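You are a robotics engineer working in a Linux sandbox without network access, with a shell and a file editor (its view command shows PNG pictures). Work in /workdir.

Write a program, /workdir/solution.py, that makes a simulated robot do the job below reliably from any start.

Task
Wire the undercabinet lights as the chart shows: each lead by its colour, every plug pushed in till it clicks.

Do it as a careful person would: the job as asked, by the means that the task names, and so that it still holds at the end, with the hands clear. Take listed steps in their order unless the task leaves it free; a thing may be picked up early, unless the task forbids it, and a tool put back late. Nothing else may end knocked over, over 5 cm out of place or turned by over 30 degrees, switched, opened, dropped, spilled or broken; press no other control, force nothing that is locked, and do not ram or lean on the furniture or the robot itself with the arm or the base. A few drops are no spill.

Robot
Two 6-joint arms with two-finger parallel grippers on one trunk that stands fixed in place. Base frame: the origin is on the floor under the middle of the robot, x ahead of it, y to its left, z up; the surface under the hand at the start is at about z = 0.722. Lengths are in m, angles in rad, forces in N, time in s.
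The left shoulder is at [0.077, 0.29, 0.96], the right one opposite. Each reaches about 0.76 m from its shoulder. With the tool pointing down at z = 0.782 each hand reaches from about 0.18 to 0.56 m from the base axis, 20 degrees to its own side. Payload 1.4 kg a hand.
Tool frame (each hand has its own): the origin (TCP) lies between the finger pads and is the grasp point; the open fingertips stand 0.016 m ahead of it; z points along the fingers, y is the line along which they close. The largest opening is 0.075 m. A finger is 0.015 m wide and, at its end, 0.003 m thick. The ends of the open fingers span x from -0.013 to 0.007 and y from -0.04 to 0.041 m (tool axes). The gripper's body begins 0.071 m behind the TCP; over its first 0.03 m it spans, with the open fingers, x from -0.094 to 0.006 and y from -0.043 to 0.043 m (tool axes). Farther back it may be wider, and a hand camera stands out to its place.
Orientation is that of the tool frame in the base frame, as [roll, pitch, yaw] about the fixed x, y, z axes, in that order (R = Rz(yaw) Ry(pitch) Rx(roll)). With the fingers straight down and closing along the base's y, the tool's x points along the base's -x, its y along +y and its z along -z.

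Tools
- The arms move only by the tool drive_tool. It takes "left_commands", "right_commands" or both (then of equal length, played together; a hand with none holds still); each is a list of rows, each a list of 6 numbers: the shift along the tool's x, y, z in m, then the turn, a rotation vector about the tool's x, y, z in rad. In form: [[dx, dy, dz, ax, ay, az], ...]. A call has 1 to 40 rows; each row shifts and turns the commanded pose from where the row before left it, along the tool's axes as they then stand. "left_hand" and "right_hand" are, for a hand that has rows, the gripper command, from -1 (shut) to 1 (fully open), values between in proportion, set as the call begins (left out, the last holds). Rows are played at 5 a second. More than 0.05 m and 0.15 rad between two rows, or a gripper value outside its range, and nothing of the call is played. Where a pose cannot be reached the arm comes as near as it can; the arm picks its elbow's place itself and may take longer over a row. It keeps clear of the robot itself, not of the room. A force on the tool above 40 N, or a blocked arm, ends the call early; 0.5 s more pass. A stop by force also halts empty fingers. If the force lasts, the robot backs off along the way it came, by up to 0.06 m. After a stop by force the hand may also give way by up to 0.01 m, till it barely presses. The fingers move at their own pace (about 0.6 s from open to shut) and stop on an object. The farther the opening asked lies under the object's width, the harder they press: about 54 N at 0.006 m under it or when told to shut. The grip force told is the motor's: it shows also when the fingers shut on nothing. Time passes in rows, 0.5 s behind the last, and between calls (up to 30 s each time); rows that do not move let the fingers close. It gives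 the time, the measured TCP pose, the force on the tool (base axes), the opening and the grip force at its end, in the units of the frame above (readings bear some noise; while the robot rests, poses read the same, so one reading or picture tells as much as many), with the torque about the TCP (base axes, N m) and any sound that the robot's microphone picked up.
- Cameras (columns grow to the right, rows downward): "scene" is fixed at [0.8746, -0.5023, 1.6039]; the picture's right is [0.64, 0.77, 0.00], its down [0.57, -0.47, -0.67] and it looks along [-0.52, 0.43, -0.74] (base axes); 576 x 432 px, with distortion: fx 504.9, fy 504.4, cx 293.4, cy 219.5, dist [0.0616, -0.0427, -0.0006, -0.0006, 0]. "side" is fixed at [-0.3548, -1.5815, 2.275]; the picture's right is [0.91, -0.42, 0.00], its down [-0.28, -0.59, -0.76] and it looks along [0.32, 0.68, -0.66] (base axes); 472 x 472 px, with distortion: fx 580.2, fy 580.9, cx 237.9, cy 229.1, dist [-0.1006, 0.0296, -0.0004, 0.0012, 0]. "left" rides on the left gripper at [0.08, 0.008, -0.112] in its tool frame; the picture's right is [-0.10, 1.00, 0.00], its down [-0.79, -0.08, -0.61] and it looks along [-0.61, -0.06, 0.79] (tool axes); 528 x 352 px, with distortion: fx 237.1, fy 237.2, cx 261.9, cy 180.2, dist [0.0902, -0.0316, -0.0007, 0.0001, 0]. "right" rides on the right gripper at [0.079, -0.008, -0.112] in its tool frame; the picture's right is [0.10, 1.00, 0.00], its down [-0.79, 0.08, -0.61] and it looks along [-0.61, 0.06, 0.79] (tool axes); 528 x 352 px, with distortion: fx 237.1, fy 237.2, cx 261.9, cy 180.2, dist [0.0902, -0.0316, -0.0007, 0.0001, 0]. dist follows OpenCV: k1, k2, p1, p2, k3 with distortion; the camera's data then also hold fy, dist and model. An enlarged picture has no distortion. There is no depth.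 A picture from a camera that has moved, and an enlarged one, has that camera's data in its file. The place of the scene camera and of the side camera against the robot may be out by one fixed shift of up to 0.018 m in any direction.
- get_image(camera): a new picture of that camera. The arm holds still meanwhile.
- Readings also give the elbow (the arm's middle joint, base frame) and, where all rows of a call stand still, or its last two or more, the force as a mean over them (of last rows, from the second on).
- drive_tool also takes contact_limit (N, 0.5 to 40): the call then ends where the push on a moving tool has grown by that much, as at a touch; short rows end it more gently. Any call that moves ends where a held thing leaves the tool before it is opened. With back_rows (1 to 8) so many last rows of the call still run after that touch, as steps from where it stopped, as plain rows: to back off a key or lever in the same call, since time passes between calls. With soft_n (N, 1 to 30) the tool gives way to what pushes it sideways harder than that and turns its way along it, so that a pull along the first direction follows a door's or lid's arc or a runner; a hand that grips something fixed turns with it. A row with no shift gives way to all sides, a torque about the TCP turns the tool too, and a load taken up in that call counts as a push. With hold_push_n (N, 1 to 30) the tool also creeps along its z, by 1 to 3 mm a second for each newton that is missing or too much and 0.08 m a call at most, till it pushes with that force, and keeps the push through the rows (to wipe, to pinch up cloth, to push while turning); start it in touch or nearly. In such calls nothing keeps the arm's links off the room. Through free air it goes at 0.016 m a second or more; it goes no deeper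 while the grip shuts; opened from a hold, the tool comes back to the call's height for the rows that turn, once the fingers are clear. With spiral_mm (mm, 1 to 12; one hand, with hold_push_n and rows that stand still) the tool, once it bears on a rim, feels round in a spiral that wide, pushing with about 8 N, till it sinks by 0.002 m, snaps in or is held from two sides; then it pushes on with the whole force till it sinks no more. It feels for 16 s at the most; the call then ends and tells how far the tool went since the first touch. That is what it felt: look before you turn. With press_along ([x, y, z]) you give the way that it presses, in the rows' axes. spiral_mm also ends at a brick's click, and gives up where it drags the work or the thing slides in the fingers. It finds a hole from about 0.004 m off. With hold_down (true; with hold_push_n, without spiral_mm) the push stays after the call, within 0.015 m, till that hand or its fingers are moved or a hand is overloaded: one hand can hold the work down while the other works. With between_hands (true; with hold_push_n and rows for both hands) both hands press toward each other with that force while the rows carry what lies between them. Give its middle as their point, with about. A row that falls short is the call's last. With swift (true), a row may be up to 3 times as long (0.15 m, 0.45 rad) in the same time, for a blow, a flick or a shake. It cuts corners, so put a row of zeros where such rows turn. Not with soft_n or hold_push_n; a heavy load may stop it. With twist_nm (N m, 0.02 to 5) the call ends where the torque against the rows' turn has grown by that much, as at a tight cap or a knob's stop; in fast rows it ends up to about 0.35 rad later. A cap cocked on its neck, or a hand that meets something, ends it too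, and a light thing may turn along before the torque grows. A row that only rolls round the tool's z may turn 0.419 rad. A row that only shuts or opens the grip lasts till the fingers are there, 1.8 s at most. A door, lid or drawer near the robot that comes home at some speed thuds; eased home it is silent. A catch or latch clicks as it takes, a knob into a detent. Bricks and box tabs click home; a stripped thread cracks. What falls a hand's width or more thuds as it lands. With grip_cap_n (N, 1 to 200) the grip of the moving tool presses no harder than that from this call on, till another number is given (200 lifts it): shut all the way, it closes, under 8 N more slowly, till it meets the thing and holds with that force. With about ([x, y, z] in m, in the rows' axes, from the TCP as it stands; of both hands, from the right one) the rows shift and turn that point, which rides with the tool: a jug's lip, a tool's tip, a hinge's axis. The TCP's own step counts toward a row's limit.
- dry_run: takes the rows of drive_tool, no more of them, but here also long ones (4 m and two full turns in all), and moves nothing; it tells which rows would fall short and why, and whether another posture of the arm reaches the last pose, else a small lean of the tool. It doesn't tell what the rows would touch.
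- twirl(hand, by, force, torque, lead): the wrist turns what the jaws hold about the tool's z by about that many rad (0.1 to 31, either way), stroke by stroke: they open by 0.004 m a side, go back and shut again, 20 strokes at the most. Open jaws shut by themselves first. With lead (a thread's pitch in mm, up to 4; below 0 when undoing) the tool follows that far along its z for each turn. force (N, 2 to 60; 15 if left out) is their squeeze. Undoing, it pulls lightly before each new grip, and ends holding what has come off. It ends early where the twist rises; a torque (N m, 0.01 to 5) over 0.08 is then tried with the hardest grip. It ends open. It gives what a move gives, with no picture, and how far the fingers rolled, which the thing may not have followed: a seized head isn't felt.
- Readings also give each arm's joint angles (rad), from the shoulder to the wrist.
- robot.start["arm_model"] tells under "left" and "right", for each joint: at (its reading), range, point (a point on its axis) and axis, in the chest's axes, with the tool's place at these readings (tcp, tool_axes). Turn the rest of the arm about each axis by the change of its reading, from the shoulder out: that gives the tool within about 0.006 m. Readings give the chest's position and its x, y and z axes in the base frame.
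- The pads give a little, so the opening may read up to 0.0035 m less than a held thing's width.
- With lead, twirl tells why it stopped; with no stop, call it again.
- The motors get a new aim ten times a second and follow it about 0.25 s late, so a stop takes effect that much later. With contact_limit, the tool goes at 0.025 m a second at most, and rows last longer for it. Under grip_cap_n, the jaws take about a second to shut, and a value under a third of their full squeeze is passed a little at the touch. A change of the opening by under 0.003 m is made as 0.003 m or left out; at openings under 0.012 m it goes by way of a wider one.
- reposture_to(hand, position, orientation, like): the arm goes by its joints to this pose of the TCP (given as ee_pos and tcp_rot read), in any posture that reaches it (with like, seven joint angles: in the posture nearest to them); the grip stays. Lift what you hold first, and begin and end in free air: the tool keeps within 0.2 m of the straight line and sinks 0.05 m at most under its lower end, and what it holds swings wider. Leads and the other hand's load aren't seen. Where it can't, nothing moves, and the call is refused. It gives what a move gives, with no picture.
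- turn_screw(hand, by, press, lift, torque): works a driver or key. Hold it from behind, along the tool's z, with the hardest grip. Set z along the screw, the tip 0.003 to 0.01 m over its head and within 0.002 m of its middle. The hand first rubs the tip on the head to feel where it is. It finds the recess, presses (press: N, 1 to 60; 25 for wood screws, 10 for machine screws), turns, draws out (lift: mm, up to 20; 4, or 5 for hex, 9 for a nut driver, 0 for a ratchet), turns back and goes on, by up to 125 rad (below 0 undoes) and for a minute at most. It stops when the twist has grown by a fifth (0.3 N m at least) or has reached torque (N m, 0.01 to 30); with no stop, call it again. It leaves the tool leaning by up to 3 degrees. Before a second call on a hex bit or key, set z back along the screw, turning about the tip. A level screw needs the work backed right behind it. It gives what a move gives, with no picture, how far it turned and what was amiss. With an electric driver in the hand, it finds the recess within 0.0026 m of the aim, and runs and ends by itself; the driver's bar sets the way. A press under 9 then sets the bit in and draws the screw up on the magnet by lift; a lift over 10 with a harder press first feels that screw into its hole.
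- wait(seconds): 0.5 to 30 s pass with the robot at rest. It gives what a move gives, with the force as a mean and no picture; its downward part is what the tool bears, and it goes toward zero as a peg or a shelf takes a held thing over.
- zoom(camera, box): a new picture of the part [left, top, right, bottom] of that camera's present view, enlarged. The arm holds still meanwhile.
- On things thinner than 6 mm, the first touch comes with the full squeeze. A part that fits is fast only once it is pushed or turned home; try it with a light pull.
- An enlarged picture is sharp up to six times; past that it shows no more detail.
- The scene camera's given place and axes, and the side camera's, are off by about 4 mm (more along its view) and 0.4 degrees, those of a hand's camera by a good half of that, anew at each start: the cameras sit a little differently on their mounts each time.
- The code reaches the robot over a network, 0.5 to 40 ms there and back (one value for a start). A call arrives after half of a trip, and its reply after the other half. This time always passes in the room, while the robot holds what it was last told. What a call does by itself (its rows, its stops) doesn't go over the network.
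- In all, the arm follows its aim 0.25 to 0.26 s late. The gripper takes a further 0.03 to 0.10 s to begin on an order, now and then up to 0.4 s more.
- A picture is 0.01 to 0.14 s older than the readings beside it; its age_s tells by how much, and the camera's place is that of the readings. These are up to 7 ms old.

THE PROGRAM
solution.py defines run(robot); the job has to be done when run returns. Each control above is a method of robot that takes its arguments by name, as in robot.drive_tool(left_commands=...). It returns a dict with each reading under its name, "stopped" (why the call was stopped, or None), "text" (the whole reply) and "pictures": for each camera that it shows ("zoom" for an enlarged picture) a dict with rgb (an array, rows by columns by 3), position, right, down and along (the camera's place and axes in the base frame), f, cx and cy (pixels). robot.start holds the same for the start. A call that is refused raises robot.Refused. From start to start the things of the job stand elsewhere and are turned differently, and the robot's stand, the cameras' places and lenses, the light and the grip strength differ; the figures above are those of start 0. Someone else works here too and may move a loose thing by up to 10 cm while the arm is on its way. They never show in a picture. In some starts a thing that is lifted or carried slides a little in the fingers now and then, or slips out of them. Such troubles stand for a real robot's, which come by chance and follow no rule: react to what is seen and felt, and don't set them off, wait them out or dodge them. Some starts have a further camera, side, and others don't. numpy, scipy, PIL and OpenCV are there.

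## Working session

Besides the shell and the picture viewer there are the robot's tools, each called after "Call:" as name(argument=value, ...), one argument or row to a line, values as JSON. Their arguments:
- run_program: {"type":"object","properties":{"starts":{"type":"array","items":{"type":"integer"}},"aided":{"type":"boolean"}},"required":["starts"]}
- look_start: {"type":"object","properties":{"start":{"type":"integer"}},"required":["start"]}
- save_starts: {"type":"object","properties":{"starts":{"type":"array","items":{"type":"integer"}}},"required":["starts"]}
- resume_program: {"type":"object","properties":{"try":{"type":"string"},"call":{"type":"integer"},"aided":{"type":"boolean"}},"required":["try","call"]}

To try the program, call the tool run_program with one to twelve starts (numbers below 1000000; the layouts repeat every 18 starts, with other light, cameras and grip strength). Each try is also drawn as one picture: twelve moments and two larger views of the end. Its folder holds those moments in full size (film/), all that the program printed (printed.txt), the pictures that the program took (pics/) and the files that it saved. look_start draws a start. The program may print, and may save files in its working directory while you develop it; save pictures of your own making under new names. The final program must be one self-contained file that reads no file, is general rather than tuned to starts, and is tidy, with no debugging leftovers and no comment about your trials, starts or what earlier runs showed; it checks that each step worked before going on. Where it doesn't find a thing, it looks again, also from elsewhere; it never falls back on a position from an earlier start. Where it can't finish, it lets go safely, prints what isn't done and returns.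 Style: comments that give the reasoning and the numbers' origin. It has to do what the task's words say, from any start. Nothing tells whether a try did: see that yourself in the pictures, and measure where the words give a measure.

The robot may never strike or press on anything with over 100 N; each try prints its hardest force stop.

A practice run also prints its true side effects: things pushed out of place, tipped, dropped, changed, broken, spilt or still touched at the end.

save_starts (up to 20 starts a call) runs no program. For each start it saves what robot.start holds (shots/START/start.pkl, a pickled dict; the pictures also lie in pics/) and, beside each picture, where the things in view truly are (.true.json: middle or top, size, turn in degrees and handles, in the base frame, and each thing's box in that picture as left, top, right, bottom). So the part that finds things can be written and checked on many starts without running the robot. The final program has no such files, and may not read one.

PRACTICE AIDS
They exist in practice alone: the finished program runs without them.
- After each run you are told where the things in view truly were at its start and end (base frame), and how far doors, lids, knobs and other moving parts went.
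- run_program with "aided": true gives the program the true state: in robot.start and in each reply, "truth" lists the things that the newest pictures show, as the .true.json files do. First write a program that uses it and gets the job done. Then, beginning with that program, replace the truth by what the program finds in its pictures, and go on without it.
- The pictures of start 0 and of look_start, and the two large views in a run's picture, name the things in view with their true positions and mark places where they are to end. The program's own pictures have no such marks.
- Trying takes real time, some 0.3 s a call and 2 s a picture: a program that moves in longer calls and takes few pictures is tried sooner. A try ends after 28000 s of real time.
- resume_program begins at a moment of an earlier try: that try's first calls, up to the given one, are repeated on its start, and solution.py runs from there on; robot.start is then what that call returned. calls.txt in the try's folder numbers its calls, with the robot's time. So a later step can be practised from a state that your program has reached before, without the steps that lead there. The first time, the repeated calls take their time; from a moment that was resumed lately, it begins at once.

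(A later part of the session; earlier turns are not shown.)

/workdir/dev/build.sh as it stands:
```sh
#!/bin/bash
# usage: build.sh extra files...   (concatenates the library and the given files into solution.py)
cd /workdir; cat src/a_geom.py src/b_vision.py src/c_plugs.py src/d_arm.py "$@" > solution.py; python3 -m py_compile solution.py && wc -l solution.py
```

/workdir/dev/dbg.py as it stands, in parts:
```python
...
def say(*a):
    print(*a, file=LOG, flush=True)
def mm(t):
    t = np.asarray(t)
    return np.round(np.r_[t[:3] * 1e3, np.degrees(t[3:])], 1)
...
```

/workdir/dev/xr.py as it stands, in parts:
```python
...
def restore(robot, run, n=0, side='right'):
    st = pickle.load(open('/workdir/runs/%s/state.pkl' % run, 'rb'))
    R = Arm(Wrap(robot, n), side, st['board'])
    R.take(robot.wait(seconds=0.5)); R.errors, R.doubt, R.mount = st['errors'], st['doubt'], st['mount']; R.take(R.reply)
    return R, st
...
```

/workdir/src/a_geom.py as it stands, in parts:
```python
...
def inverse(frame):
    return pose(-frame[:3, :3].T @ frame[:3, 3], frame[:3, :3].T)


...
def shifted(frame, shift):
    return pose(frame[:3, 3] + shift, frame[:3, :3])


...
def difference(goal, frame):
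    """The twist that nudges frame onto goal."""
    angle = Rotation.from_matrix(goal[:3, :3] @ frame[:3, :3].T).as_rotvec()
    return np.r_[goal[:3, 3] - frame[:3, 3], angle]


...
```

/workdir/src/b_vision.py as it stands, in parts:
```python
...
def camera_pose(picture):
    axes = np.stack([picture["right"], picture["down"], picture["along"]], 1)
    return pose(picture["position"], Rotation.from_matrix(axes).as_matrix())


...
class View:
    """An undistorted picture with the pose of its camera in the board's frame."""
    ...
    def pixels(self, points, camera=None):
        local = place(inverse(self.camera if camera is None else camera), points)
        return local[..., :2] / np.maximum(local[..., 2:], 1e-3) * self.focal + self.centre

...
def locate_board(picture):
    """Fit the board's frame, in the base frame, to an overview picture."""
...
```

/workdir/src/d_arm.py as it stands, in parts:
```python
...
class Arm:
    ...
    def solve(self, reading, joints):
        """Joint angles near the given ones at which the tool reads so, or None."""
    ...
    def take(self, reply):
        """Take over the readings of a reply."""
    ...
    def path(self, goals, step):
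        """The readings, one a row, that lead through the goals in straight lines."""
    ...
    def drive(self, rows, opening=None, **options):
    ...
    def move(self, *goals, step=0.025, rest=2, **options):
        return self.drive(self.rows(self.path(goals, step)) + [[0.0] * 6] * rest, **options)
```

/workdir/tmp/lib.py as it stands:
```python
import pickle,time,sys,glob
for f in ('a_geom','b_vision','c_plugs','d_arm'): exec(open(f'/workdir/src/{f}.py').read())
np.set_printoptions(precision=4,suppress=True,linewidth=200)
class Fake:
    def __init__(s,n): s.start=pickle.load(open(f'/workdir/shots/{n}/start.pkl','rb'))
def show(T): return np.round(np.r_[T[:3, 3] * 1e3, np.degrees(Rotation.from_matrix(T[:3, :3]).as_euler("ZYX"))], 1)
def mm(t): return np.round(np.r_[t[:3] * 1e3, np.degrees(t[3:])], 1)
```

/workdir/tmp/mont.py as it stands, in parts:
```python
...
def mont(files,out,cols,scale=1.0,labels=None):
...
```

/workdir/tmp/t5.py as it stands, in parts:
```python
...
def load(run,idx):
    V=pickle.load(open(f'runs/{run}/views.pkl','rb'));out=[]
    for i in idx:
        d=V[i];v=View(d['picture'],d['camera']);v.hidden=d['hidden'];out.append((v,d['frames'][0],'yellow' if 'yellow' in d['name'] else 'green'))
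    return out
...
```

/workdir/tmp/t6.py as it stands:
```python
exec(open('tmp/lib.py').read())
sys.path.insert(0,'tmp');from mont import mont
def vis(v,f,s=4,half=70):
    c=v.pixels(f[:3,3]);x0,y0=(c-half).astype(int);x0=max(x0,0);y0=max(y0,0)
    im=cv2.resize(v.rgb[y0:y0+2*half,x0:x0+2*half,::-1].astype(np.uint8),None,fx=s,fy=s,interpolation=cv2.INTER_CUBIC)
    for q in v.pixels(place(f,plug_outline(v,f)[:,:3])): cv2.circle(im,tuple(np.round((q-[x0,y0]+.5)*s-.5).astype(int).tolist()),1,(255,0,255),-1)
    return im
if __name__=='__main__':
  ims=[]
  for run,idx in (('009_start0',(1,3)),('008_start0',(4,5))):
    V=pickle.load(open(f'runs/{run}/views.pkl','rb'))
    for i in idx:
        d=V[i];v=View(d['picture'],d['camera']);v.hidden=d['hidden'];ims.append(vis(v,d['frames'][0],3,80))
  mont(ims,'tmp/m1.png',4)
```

```bash
cd /workdir && grep '^inhand' runs/011_start0/log.txt | cut -c1-100; cat > tmp/t7.py <<'E'
exec(open('tmp/t6.py').read().split("if __name__")[0])
V=pickle.load(open('runs/011_start0/views.pkl','rb'));ims=[]
for i in (0,2,4,8,10,15):
    d=V[i];v=View(d['picture'],d['camera']);ims.append(vis(v,d['frames'][0],3,90))
mont(ims,'tmp/m1.png',3)
E
python3 tmp/t7.py
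```

```text
inhand [-0.  -0.5  0.4  0.2 -0.6  0.1] 57 0.49 [1.  0.1 0.5 0.9 2.2 0.4]
inhand [-0.5 -0.2  0.2  0.2  0.  -0.3] 62 0.53 [1.  0.1 0.5 0.9 2.1 0.4]
inhand [-0.2  0.   0.2  0.1 -0.5 -0.2] 60 0.52 [1.  0.1 0.5 1.  2.  0.4]
inhand [-0.   0.  -0.2  0.1 -0.5 -0.1] 63 0.54 [1.  0.1 0.5 0.9 2.  0.4]
inhand [-0.3  0.1  0.2 -0.2  0.   0.1] 57 0.49 [1.  0.1 0.5 1.  2.  0.4]
inhand [-0.   0.1  0.2 -0.1 -0.8  0. ] 59 0.51 [1.  0.1 0.5 0.9 2.  0.5]
inhand [-0.2 -0.3 -0.   0.  -0.4  0.1] 51 0.44 [1.1 0.1 0.6 0.9 2.1 0.4]
inhand [ 0.2 -0.3 -0.2  0.1 -1.4 -0.2] 61 0.53 [1.  0.1 0.5 0.9 2.  0.4]
inhand [-0.2  0.2 -0.3 -0.1 -0.5  1. ] 43 0.37 [1.  0.1 0.6 1.  2.4 0.5]
inhand [-0.   0.  -0.1  0.1 -0.7  0.4] 54 0.47 [1.  0.1 0.7 0.9 2.3 0.4]
inhand [-0.2  0.2 -0.2 -0.  -0.3  0.3] 44 0.38 [1.  0.1 0.6 0.9 2.3 0.5]
inhand [ 0.2 -0.  -0.2  0.  -0.5  0. ] 51 0.44 [1.  0.1 0.6 1.  2.2 0.4]
inhand [-0.2  0.5 -0.2  0.2 -0.7  0.8] 58 0.5 [1.  0.1 0.7 0.8 2.2 0.4]
inhand [ 0.1  0.5 -0.4  0.2 -0.5  0.5] 56 0.48 [1.1 0.1 0.7 0.8 2.3 0.5]
inhand [-0.   0.1 -0.2 -0.2 -0.9  0.6] 48 0.41 [1.  0.1 0.6 1.  2.4 0.5]
inhand [-0.3 -0.3 -0.  -0.1 -0.9  0.2] 53 0.46 [0.9 0.1 0.6 0.9 2.2 0.5]
```

View /workdir/tmp/m1.png

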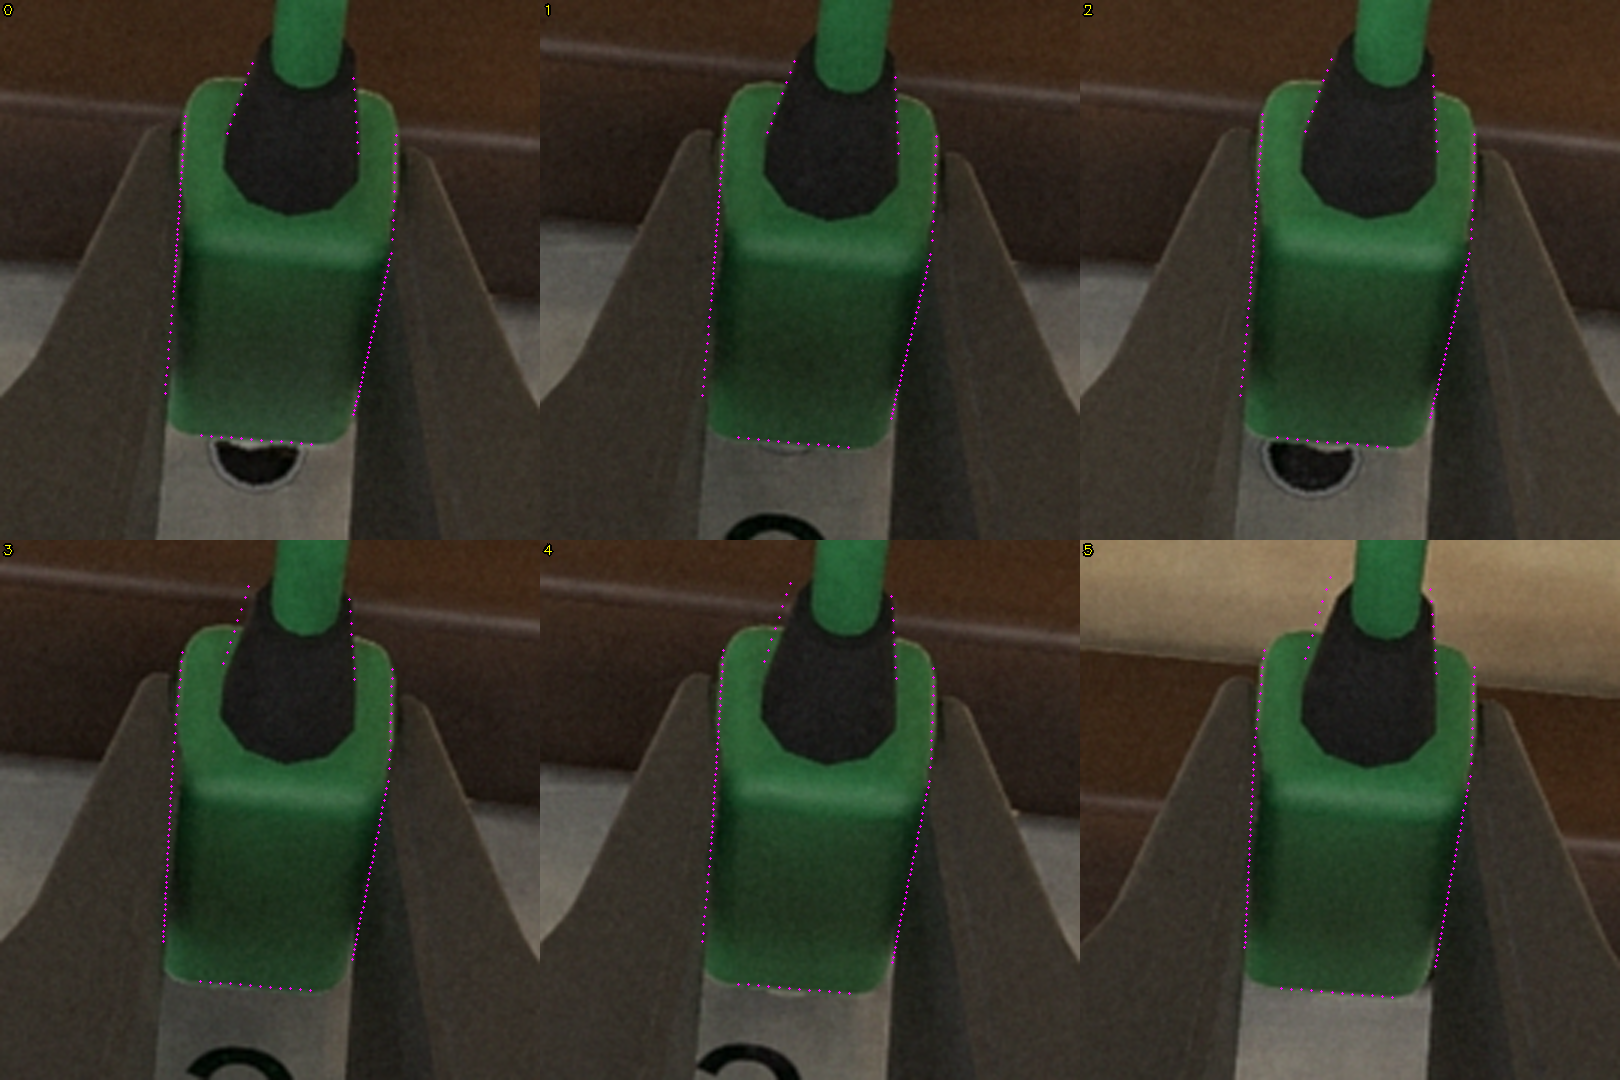

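```bash
cd /workdir && cat > dev/x6.py <<'E'

def run(robot):
    R, st = restore(robot, '009_start0')
    R.move(shifted(R.tool, [-0.05, 0, 0]))
    def step(d, rest=1, wait=False):
        a = R.read.copy(); j = R.solve(R.read, R.joints)
        R.drive([list(map(float, R.read[:3, :3].T @ (np.array(d) * 1e-3))) + [0.0] * 3] + [[0.0] * 6] * rest)
        want = R.solve(shifted(a, np.array(d) * 1e-3), j) - j; got = R.solve(R.read, j) - j
        b = R.read.copy(); more = ''
        if wait:
            R.take(robot.wait(seconds=1)); more = mm(difference(R.read, b))[:3]
        say(d, mm(difference(b, a))[:3], more, 'q', np.round(want * 1e3, 1), np.round(got * 1e3, 1))
    for k in range(5): step((3, 0, 0), 1, True)
    for d in (1, 1, 1, -1, -1, -1, 0.5, -0.5, 0.5): step((0, d, 0), 1, True)
    for d in (1, 1, 1, -1, -1, -1, -1, 1, 1): step((0, 0, d), 1, True)
    for d in ((2, 0, 0), (2, 0, 0), (2, 1, 0), (2, -1, 0), (2, 0, 1), (2, 0, -1), (2, 0, 0), (2, -1, 0), (2, 0, -1), (2, 1, 1)): step(d, 1, True)
E
dev/build.sh dev/dbg.py dev/xc.py dev/xr.py dev/x6.py
```

```text
890 solution.py
```

Call:
resume_program(
  try="009_start0",
  call=88,
)

```text
start 0: the program ran to its end; ended at 197 s after 68 calls; force stops 0; side effects: wj green lead a is still touched; picture: runs/012_start0/film.png
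truly, at the start (base frame, m): red lead middle [0.502, 0.394, 0.725]; red plug middle [0.41, 0.488, 0.729], turned -126.0 degrees; red plug middle [0.385, 0.454, 0.729], turned -126.0 degrees; blue lead middle [0.363, 0.403, 0.73]; blue plug middle [0.234, 0.381, 0.729], turned -70.0 degrees; blue plug middle [0.248, 0.341, 0.729], turned -70.0 degrees; green lead middle [0.39, -0.284, 0.725]; green plug middle [0.258, -0.258, 0.729], turned -68.0 degrees; green plug middle [0.274, -0.297, 0.729], turned -68.0 degrees; yellow lead middle [0.353, -0.467, 0.725]; yellow plug middle [0.237, -0.405, 0.729], turned -109.0 degrees; yellow plug middle [0.223, -0.445, 0.729], turned -109.0 degrees
truly, at the end (base frame, m): red lead middle [0.502, 0.394, 0.725]; red plug middle [0.41, 0.488, 0.729], turned -126.0 degrees; red plug middle [0.385, 0.454, 0.729], turned -126.0 degrees; blue lead middle [0.363, 0.403, 0.73]; blue plug middle [0.234, 0.381, 0.729], turned -70.0 degrees; blue plug middle [0.248, 0.341, 0.729], turned -70.0 degrees; green lead middle [0.319, -0.185, 0.73]; green plug middle [0.388, -0.067, 0.759], turned 90.0 degrees; green plug middle [0.189, -0.286, 0.729], turned -39.0 degrees; yellow lead middle [0.353, -0.467, 0.725]; yellow plug middle [0.237, -0.405, 0.729], turned -109.0 degrees; yellow plug middle [0.223, -0.445, 0.729], turned -109.0 degrees; wiring chart middle [0.743, -0.064, 0.855], turned -91.0 degrees
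```

```bash
cd /workdir/runs/012_start0 && cat log.txt | sed 's/  */ /g' | cut -c1-200
```

```text
(3, 0, 0) [4.5 1.2 1.8] [0.1 0.1 0. ] q [ -5.7 5.9 -10.3 2.9 -1.5 -5.7] [ -6.2 0.9 -10.5 -0.1 -1.1 -0.5]
(3, 0, 0) [4.4 1.2 1.8] [0.2 0.1 0.1] q [ -5.6 5.9 -10.4 3. -1.5 -5.6] [ -5.2 1.6 -11.6 1.5 0.5 -0.2]
(3, 0, 0) [2.6 0.8 0. ] [0.1 0.1 0. ] q [ -5.5 6. -10.5 3. -1.6 -5.5] [-2.8 5. -8.2 -0.2 0.5 0.4]
(3, 0, 0) [3.2 0. 0.5] [0.1 0. 0. ] q [ -5.5 6. -10.6 3.1 -1.6 -5.5] [ -5.4 4.3 -10. 3.3 0.2 -0.9]
(3, 0, 0) [ 2.5 -0.2 0.2] [0.1 0. 0. ] q [ -5.4 6.1 -10.7 3.2 -1.5 -5.4] [-4.6 4.6 -9.2 4. -0.5 -4.4]
(0, 1, 0) [ 0.2 1.3 -0.1] [0.1 0. 0. ] q [ 2.1 1.9 -3.4 2.1 0.6 2.1] [ 2.3 2.9 -4.6 1.8 0.1 0.3]
(0, 1, 0) [ 1.1 0.7 -0.8] [0.1 0. 0. ] q [ 2.1 1.9 -3.4 2.1 0.6 2.1] [-0.5 5.7 -5.8 -0.1 -0.1 -0.5]
(0, 1, 0) [-0.7 0.6 -0.1] [0.1 0.1 0. ] q [ 2.1 1.9 -3.4 2.1 0.6 2.1] [ 3.1 0.5 -0.3 1.1 1.7 0.4]
(0, -1, 0) [ 0.2 -0.6 0.1] [ 0. 0. -0.1] q [-2.1 -1.9 3.4 -2.1 -0.6 -2.1] [-1.6 -0.9 1. -0.3 -0.2 -0.6]
(0, -1, 0) [ 0.1 -0.9 -0.2] [ 0. -0.1 -0.1] q [-2.1 -1.9 3.4 -2.1 -0.6 -2.1] [-2.3 -0.3 1.5 -0.4 -0.7 -0.1]
(0, -1, 0) [-0.3 -0.8 -0.2] [ 0. -0.1 0. ] q [-2.1 -1.9 3.4 -2.1 -0.6 -2.1] [-0.7 -0.3 1.4 0.7 0.9 -0.2]
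(0, 0.5, 0) [ 0. -0.2 0. ] [ 0. -0.1 -0.1] q [ 1.1 0.9 -1.7 1. 0.3 1. ] [0. 0. 0. 0. 0. 0.]
(0, -0.5, 0) [-0.6 -0.7 -0.5] [-0.1 -0.2 -0.1] q [-1.1 -0.9 1.7 -1. -0.3 -1. ] [-0.6 0.1 2.2 -0.1 -0.5 -0.1]
(0, 0.5, 0) [0. 0. 0.] [-0.1 -0.1 0. ] q [ 1.1 0.9 -1.7 1. 0.3 1.1] [0. 0. 0. 0. 0. 0.]
(0, 0, 1) [0.4 0.3 0.2] [0.1 0.1 0.1] q [ 0. -2.7 -0.7 3.4 0. 0. ] [-0.2 0. -0.9 -0.6 -0.3 -0.5]
(0, 0, 1) [-0.2 0.1 0.3] [-0.1 -0.3 -0.1] q [-0. -2.7 -0.7 3.4 -0. -0. ] [ 0.1 -1.6 1.3 -0.8 -1.3 -2. ]
(0, 0, 1) [-0.6 0.4 1.3] [0. 0. 0.2] q [-0. -2.7 -0.7 3.4 -0. -0. ] [ 2.6 -3.4 -1.2 5.9 1.8 0.9]
(0, 0, -1) [ 0.2 -0.4 -0.1] [-0. 0.1 0. ] q [ 0. 2.7 0.7 -3.4 0. 0. ] [-1.2 -0.1 0.7 -1. -0.3 -1.2]
(0, 0, -1) [ 0.1 -0.3 -0.3] [0. 0. 0.] q [ 0. 2.7 0.7 -3.4 0. 0. ] [-1.3 1.4 -1.3 1.5 -1.2 0. ]
(0, 0, -1) [-0.4 0.8 0. ] [0.1 0. 0. ] q [ 0. 2.7 0.7 -3.4 0. 0. ] [ 2.3 0.5 -0.9 0.5 0.1 0.3]
(0, 0, -1) [-1.1 -1.2 -1. ] [ 0.1 -0.1 0. ] q [-0. 2.7 0.7 -3.4 -0. -0. ] [-0.4 -0.1 5.3 -2.4 0.4 0.2]
(0, 0, 1) [0.2 0.1 0.1] [0.1 0.1 0.1] q [-0. -2.7 -0.7 3.4 -0. -0. ] [0. 0. 0. 0. 0. 0.]
(0, 0, 1) [-0.2 0.7 0.1] [0. 0. 0.1] q [-0. -2.7 -0.7 3.4 -0. -0. ] [ 1.8 0.4 -1.3 0.8 -0.1 -0.2]
(2, 0, 0) [2.5 0.4 1.1] [0.1 0.1 0.1] q [-3.6 4.1 -7.2 2.2 -1. -3.6] [-3.2 -0.8 -3.3 -2.8 0.7 0.1]
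(2, 0, 0) [ 2.5 -0.9 -0.1] [0.1 0. 0. ] q [-3.5 4.1 -7.2 2.2 -1. -3.5] [-6.2 3.9 -6.4 1.3 -1.2 -4.2]
(2, 1, 0) [2.7 1.9 0.3] [0.1 0.1 0. ] q [ -1.4 6. -10.7 4.3 -0.4 -1.4] [ -0. 5.3 -10.1 -0.7 1.2 -1.2]
(2, -1, 0) [ 2. -1.1 0.1] [ 0.1 -0.1 0. ] q [-5.6 2.3 -3.9 0.2 -1.6 -5.5] [-5.3 2.5 -4.9 2.1 -0.1 -3.2]
(2, 0, 1) [1.8 0.1 1. ] [0.1 0. 0. ] q [-3.4 1.5 -8.1 5.7 -1. -3.4] [-2.7 0. -5. 2. -0.5 -3.2]
(2, 0, -1) [ 1.3 -0.1 -0.8] [0.1 0. 0. ] q [-3.4 6.9 -6.7 -1.1 -1. -3.4] [-2.2 6.3 -7.4 3.4 -0.1 -1.6]
(2, 0, 0) [ 3. -0.3 -0.7] [ 0.1 -0.2 0. ] q [-3.4 4.2 -7.5 2.4 -1. -3.4] [-4.4 7.6 -9.2 -0. 1.5 -4.5]
(2, -1, 0) [ 2.7 -1.3 1. ] [0. 0. 0.] q [-5.5 2.4 -4.2 0.3 -1.6 -5.4] [-6. 0.7 -6. 3.3 1. -6. ]
(2, 0, -1) [ 1.4 -1.1 -1. ] [0.1 0. 0. ] q [-3.3 6.9 -6.9 -0.9 -1. -3.3] [-4.4 5.3 -4.5 0.9 -0.7 -3.7]
(2, 1, 1) [2.8 1.9 0.5] [-0.1 -0.1 0. ] q [ -1.2 3.5 -11.7 7.9 -0.4 -1.2] [ -0.5 6. -12.8 3. -0.2 -1.3]
```

```bash
cd /workdir && ls -l --time-style=full-iso runs/009_start0 | awk '{print $7,$9}' | sort | sed -n '2p;$p'; cat > tmp/t8.py <<'E'
exec(open('tmp/lib.py').read())
sys.path.insert(0,'tmp');from mont import mont
def ortho(v,res=0.003,z=0.003):
    ys=np.arange(0.72,-0.72,-res);xs=np.arange(0.32,-0.33,-res)
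    P=np.stack([*np.meshgrid(xs,ys,indexing='ij'),np.full((len(xs),len(ys)),z)],-1)
    im=cv2.remap(v.rgb,*np.float32(v.pixels(P)).transpose(2,0,1),cv2.INTER_LINEAR);return im[...,::-1].astype(np.uint8).copy()
if __name__=='__main__':
  ims=[];B={}
  for n in range(18):
    st=Fake(n).start;f=locate_board(st['pictures']['scene']);B[n]=f.frame
    v=View(st['pictures']['scene'],inverse(f.frame)@camera_pose(st['pictures']['scene']));im=ortho(v)
    r=int((0.32+f.frame[0,3]-0.155)/0.003);cv2.line(im,(0,r),(480,r),(255,255,0),1);ims.append(im)
  mont(ims,'tmp/m1.png',3)
E
python3 tmp/t8.py
```

```text
00:00:00.000000000 calls.txt
23:41:09.891230698 film
```

View /workdir/tmp/m1.png

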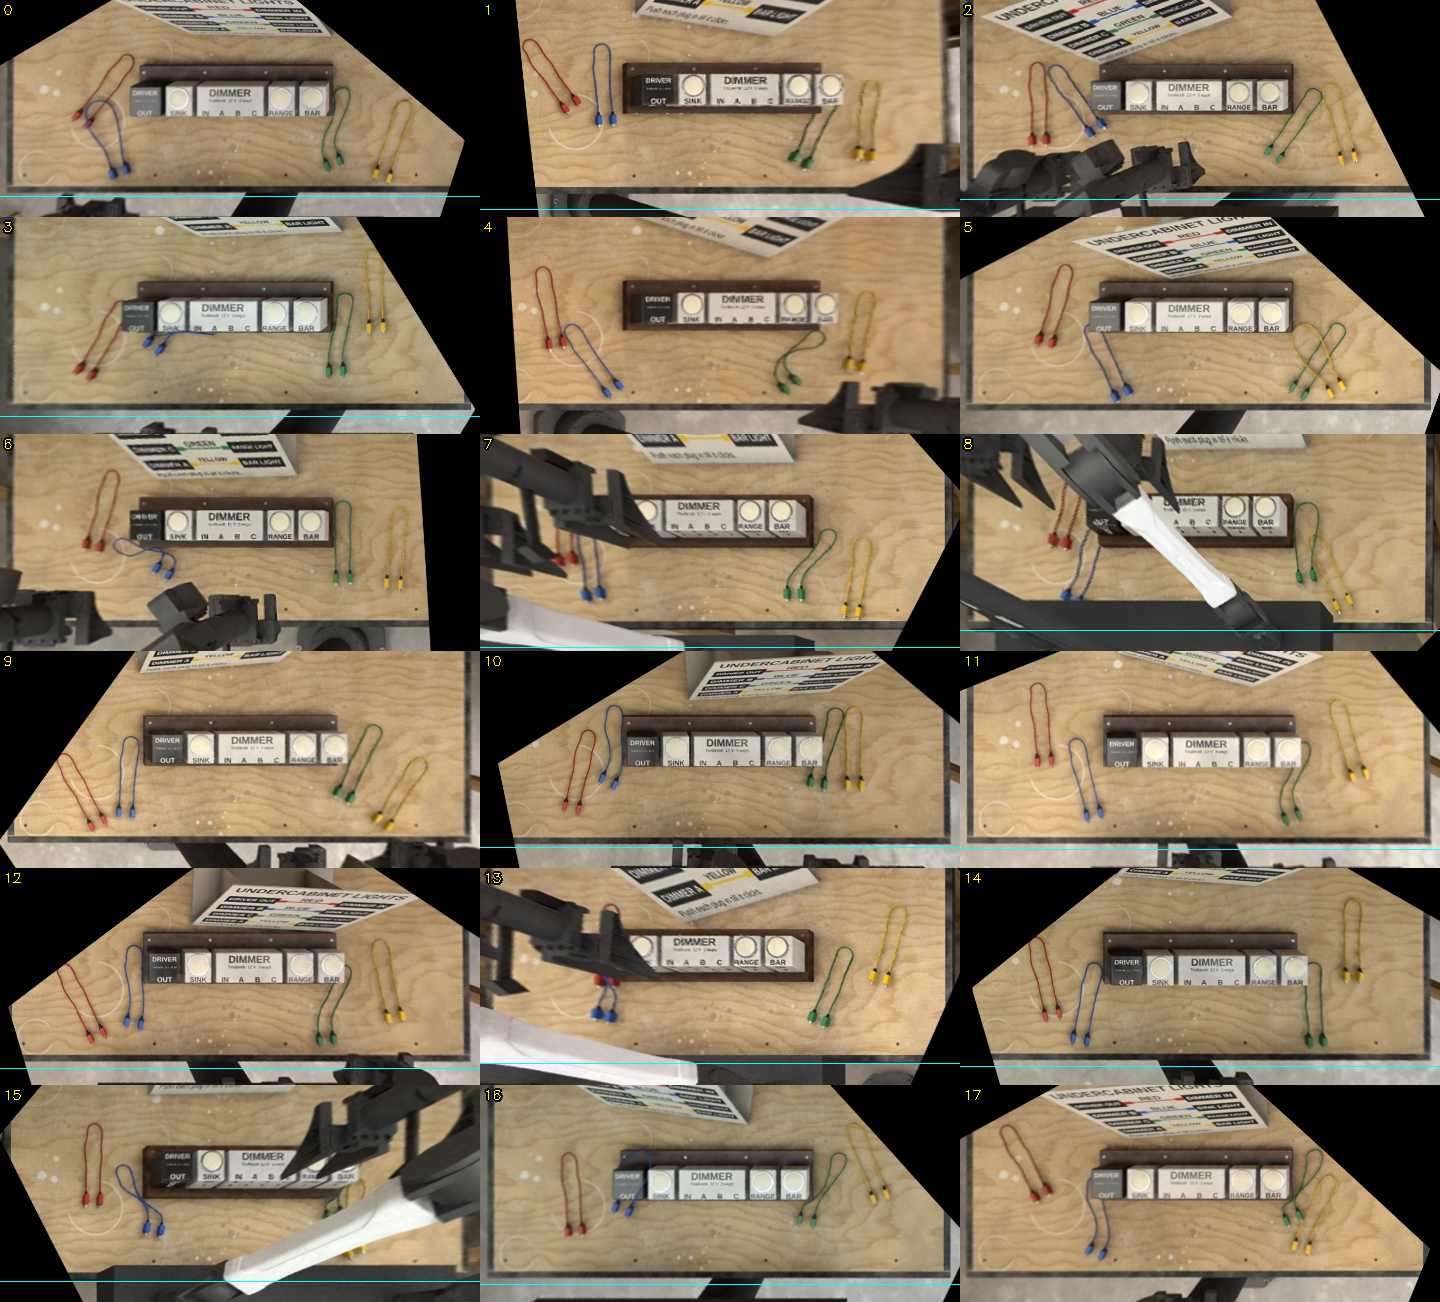

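```bash
cd /workdir && ls && ls src dev tmp | head -100 && cat src/a_geom.py
```

```text
__pycache__
dev
pics
runs
shots
solution.py
src
start0
tmp
dev:
base0.py
base1.py
build.sh
dbg.py
track0.py
x1.py
x2.py
x3.py
x4.py
x5.py
x6.py
xc.py
xr.py

src:
a_geom.py
b_vision.py
c_plugs.py
d_arm.py

tmp:
a.py
b.py
boards.pkl
c.py
c2.py
d.py
lib.py
m1.png
m2.png
mont.py
poses.pkl
poses2.pkl
reach.py
t1.py
t2.py
t3.py
t4.py
t5.py
t6.py
t7.py
t8.py
tips.py
import math

import cv2
import numpy as np
from scipy.spatial.transform import Rotation

# ---------------------------------------------------------------------------
# The job and its parts
# ---------------------------------------------------------------------------
# All planning is in the board's frame: x = 0 is the plane of the socket faces,
# with +x into the sockets, y = 0 is the dimmer's middle and z = 0 the table.
# The parts' sizes were measured in close pictures from many sides.

# The chart, row by row. The dimmer's socket is named first.
CHART = {
    "red": ("DIMMER IN", "DRIVER OUT"),
    "blue": ("DIMMER B", "SINK"),
    "green": ("DIMMER C", "RANGE"),
    "yellow": ("DIMMER A", "BAR"),
}
SOCKET_Y = {
    "DRIVER OUT": 0.2397, "SINK": 0.145, "DIMMER IN": 0.069, "DIMMER A": 0.023,
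    "DIMMER B": -0.023, "DIMMER C": -0.069, "RANGE": -0.145, "BAR": -0.233,
}
SOCKET_Z, SOCKET_RADIUS = 0.0351, 0.0031
# Boxes as (low corner, high corner, edge radius): four white units, the black
# driver, and the brown board under them.
UNIT_SPANS = [(-0.095, 0.095), (0.1068, 0.183), (-0.183, -0.1068), (-0.271, -0.1948), (0.1948, 0.2842)]
UNIT_TOP = 0.0555
BOXES = [(np.array([0, a, 0.0178]), np.array([0.0862, b, UNIT_TOP]), 0.0042) for a, b in UNIT_SPANS]
BOXES.append((np.array([-0.0193, -0.2781, 0]), np.array([0.1297, 0.292, 0.0168]), 0.001))
DRIVER, BOARD = 4, 5

# A plug's frame: origin in the middle of its coloured body, x toward the pin.
BODY_HALF = np.array([0.0139, 0.00686, 0.00686])
BODY_EDGE_RADIUS = 0.0025
PIN_LENGTH = BOOT_LENGTH = 0.010
PIN_RADIUS = 0.0028
BOOT_RADII = (0.00436, 0.00288)  # at the body and at the cord

TABLE_HEIGHT = 0.722  # in the base frame, as the task gives it

# ---------------------------------------------------------------------------
# Geometry. A pose is a 4 x 4 matrix; a twist is a shift and a rotation vector.
# ---------------------------------------------------------------------------


def turn(vector):
    return cv2.Rodrigues(np.asarray(vector, float))[0]


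def rotation_vector(matrix):
    return cv2.Rodrigues(np.ascontiguousarray(matrix))[0].ravel()


def pose(position=(0, 0, 0), rotation=np.eye(3)):
    result = np.eye(4)
    result[:3, :3], result[:3, 3] = rotation, position
    return result


def inverse(frame):
    return pose(-frame[:3, :3].T @ frame[:3, 3], frame[:3, :3].T)


def place(frame, points):
    return np.asarray(points, float) @ frame[:3, :3].T + frame[:3, 3]


def shifted(frame, shift):
    return pose(frame[:3, 3] + shift, frame[:3, :3])


def nudged(frame, twist):
    """The frame shifted, and turned about its own origin, along the outer axes."""
    return pose(frame[:3, 3] + twist[:3], turn(twist[3:]) @ frame[:3, :3])


def difference(goal, frame):
    """The twist that nudges frame onto goal."""
    angle = Rotation.from_matrix(goal[:3, :3] @ frame[:3, :3].T).as_rotvec()
    return np.r_[goal[:3, 3] - frame[:3, 3], angle]


def wrapped(angle):
    return (angle + math.pi) % (2 * math.pi) - math.pi


def flat(x, y, z, heading):
    return pose((x, y, z), turn([0, 0, heading]))


def heading_of(frame):
    return math.atan2(frame[1, 0], frame[0, 0])


FINGERS_DOWN = np.diag([-1.0, 1.0, -1.0])


def hand_pose(position, heading=0.0, pitch=0.0, roll=0.0):
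    """A tool pose. At heading 0 its camera is on the robot's side; pitch leans the fingers forward."""
    return pose(position, turn([0, 0, heading]) @ turn([roll, 0, 0]) @ turn([0, -pitch, 0]) @ FINGERS_DOWN)


def hand_angles(frame):
    heading, roll, tilt = Rotation.from_matrix(frame[:3, :3] @ FINGERS_DOWN).as_euler("ZXY")
    return np.array([heading, -tilt, roll])
```

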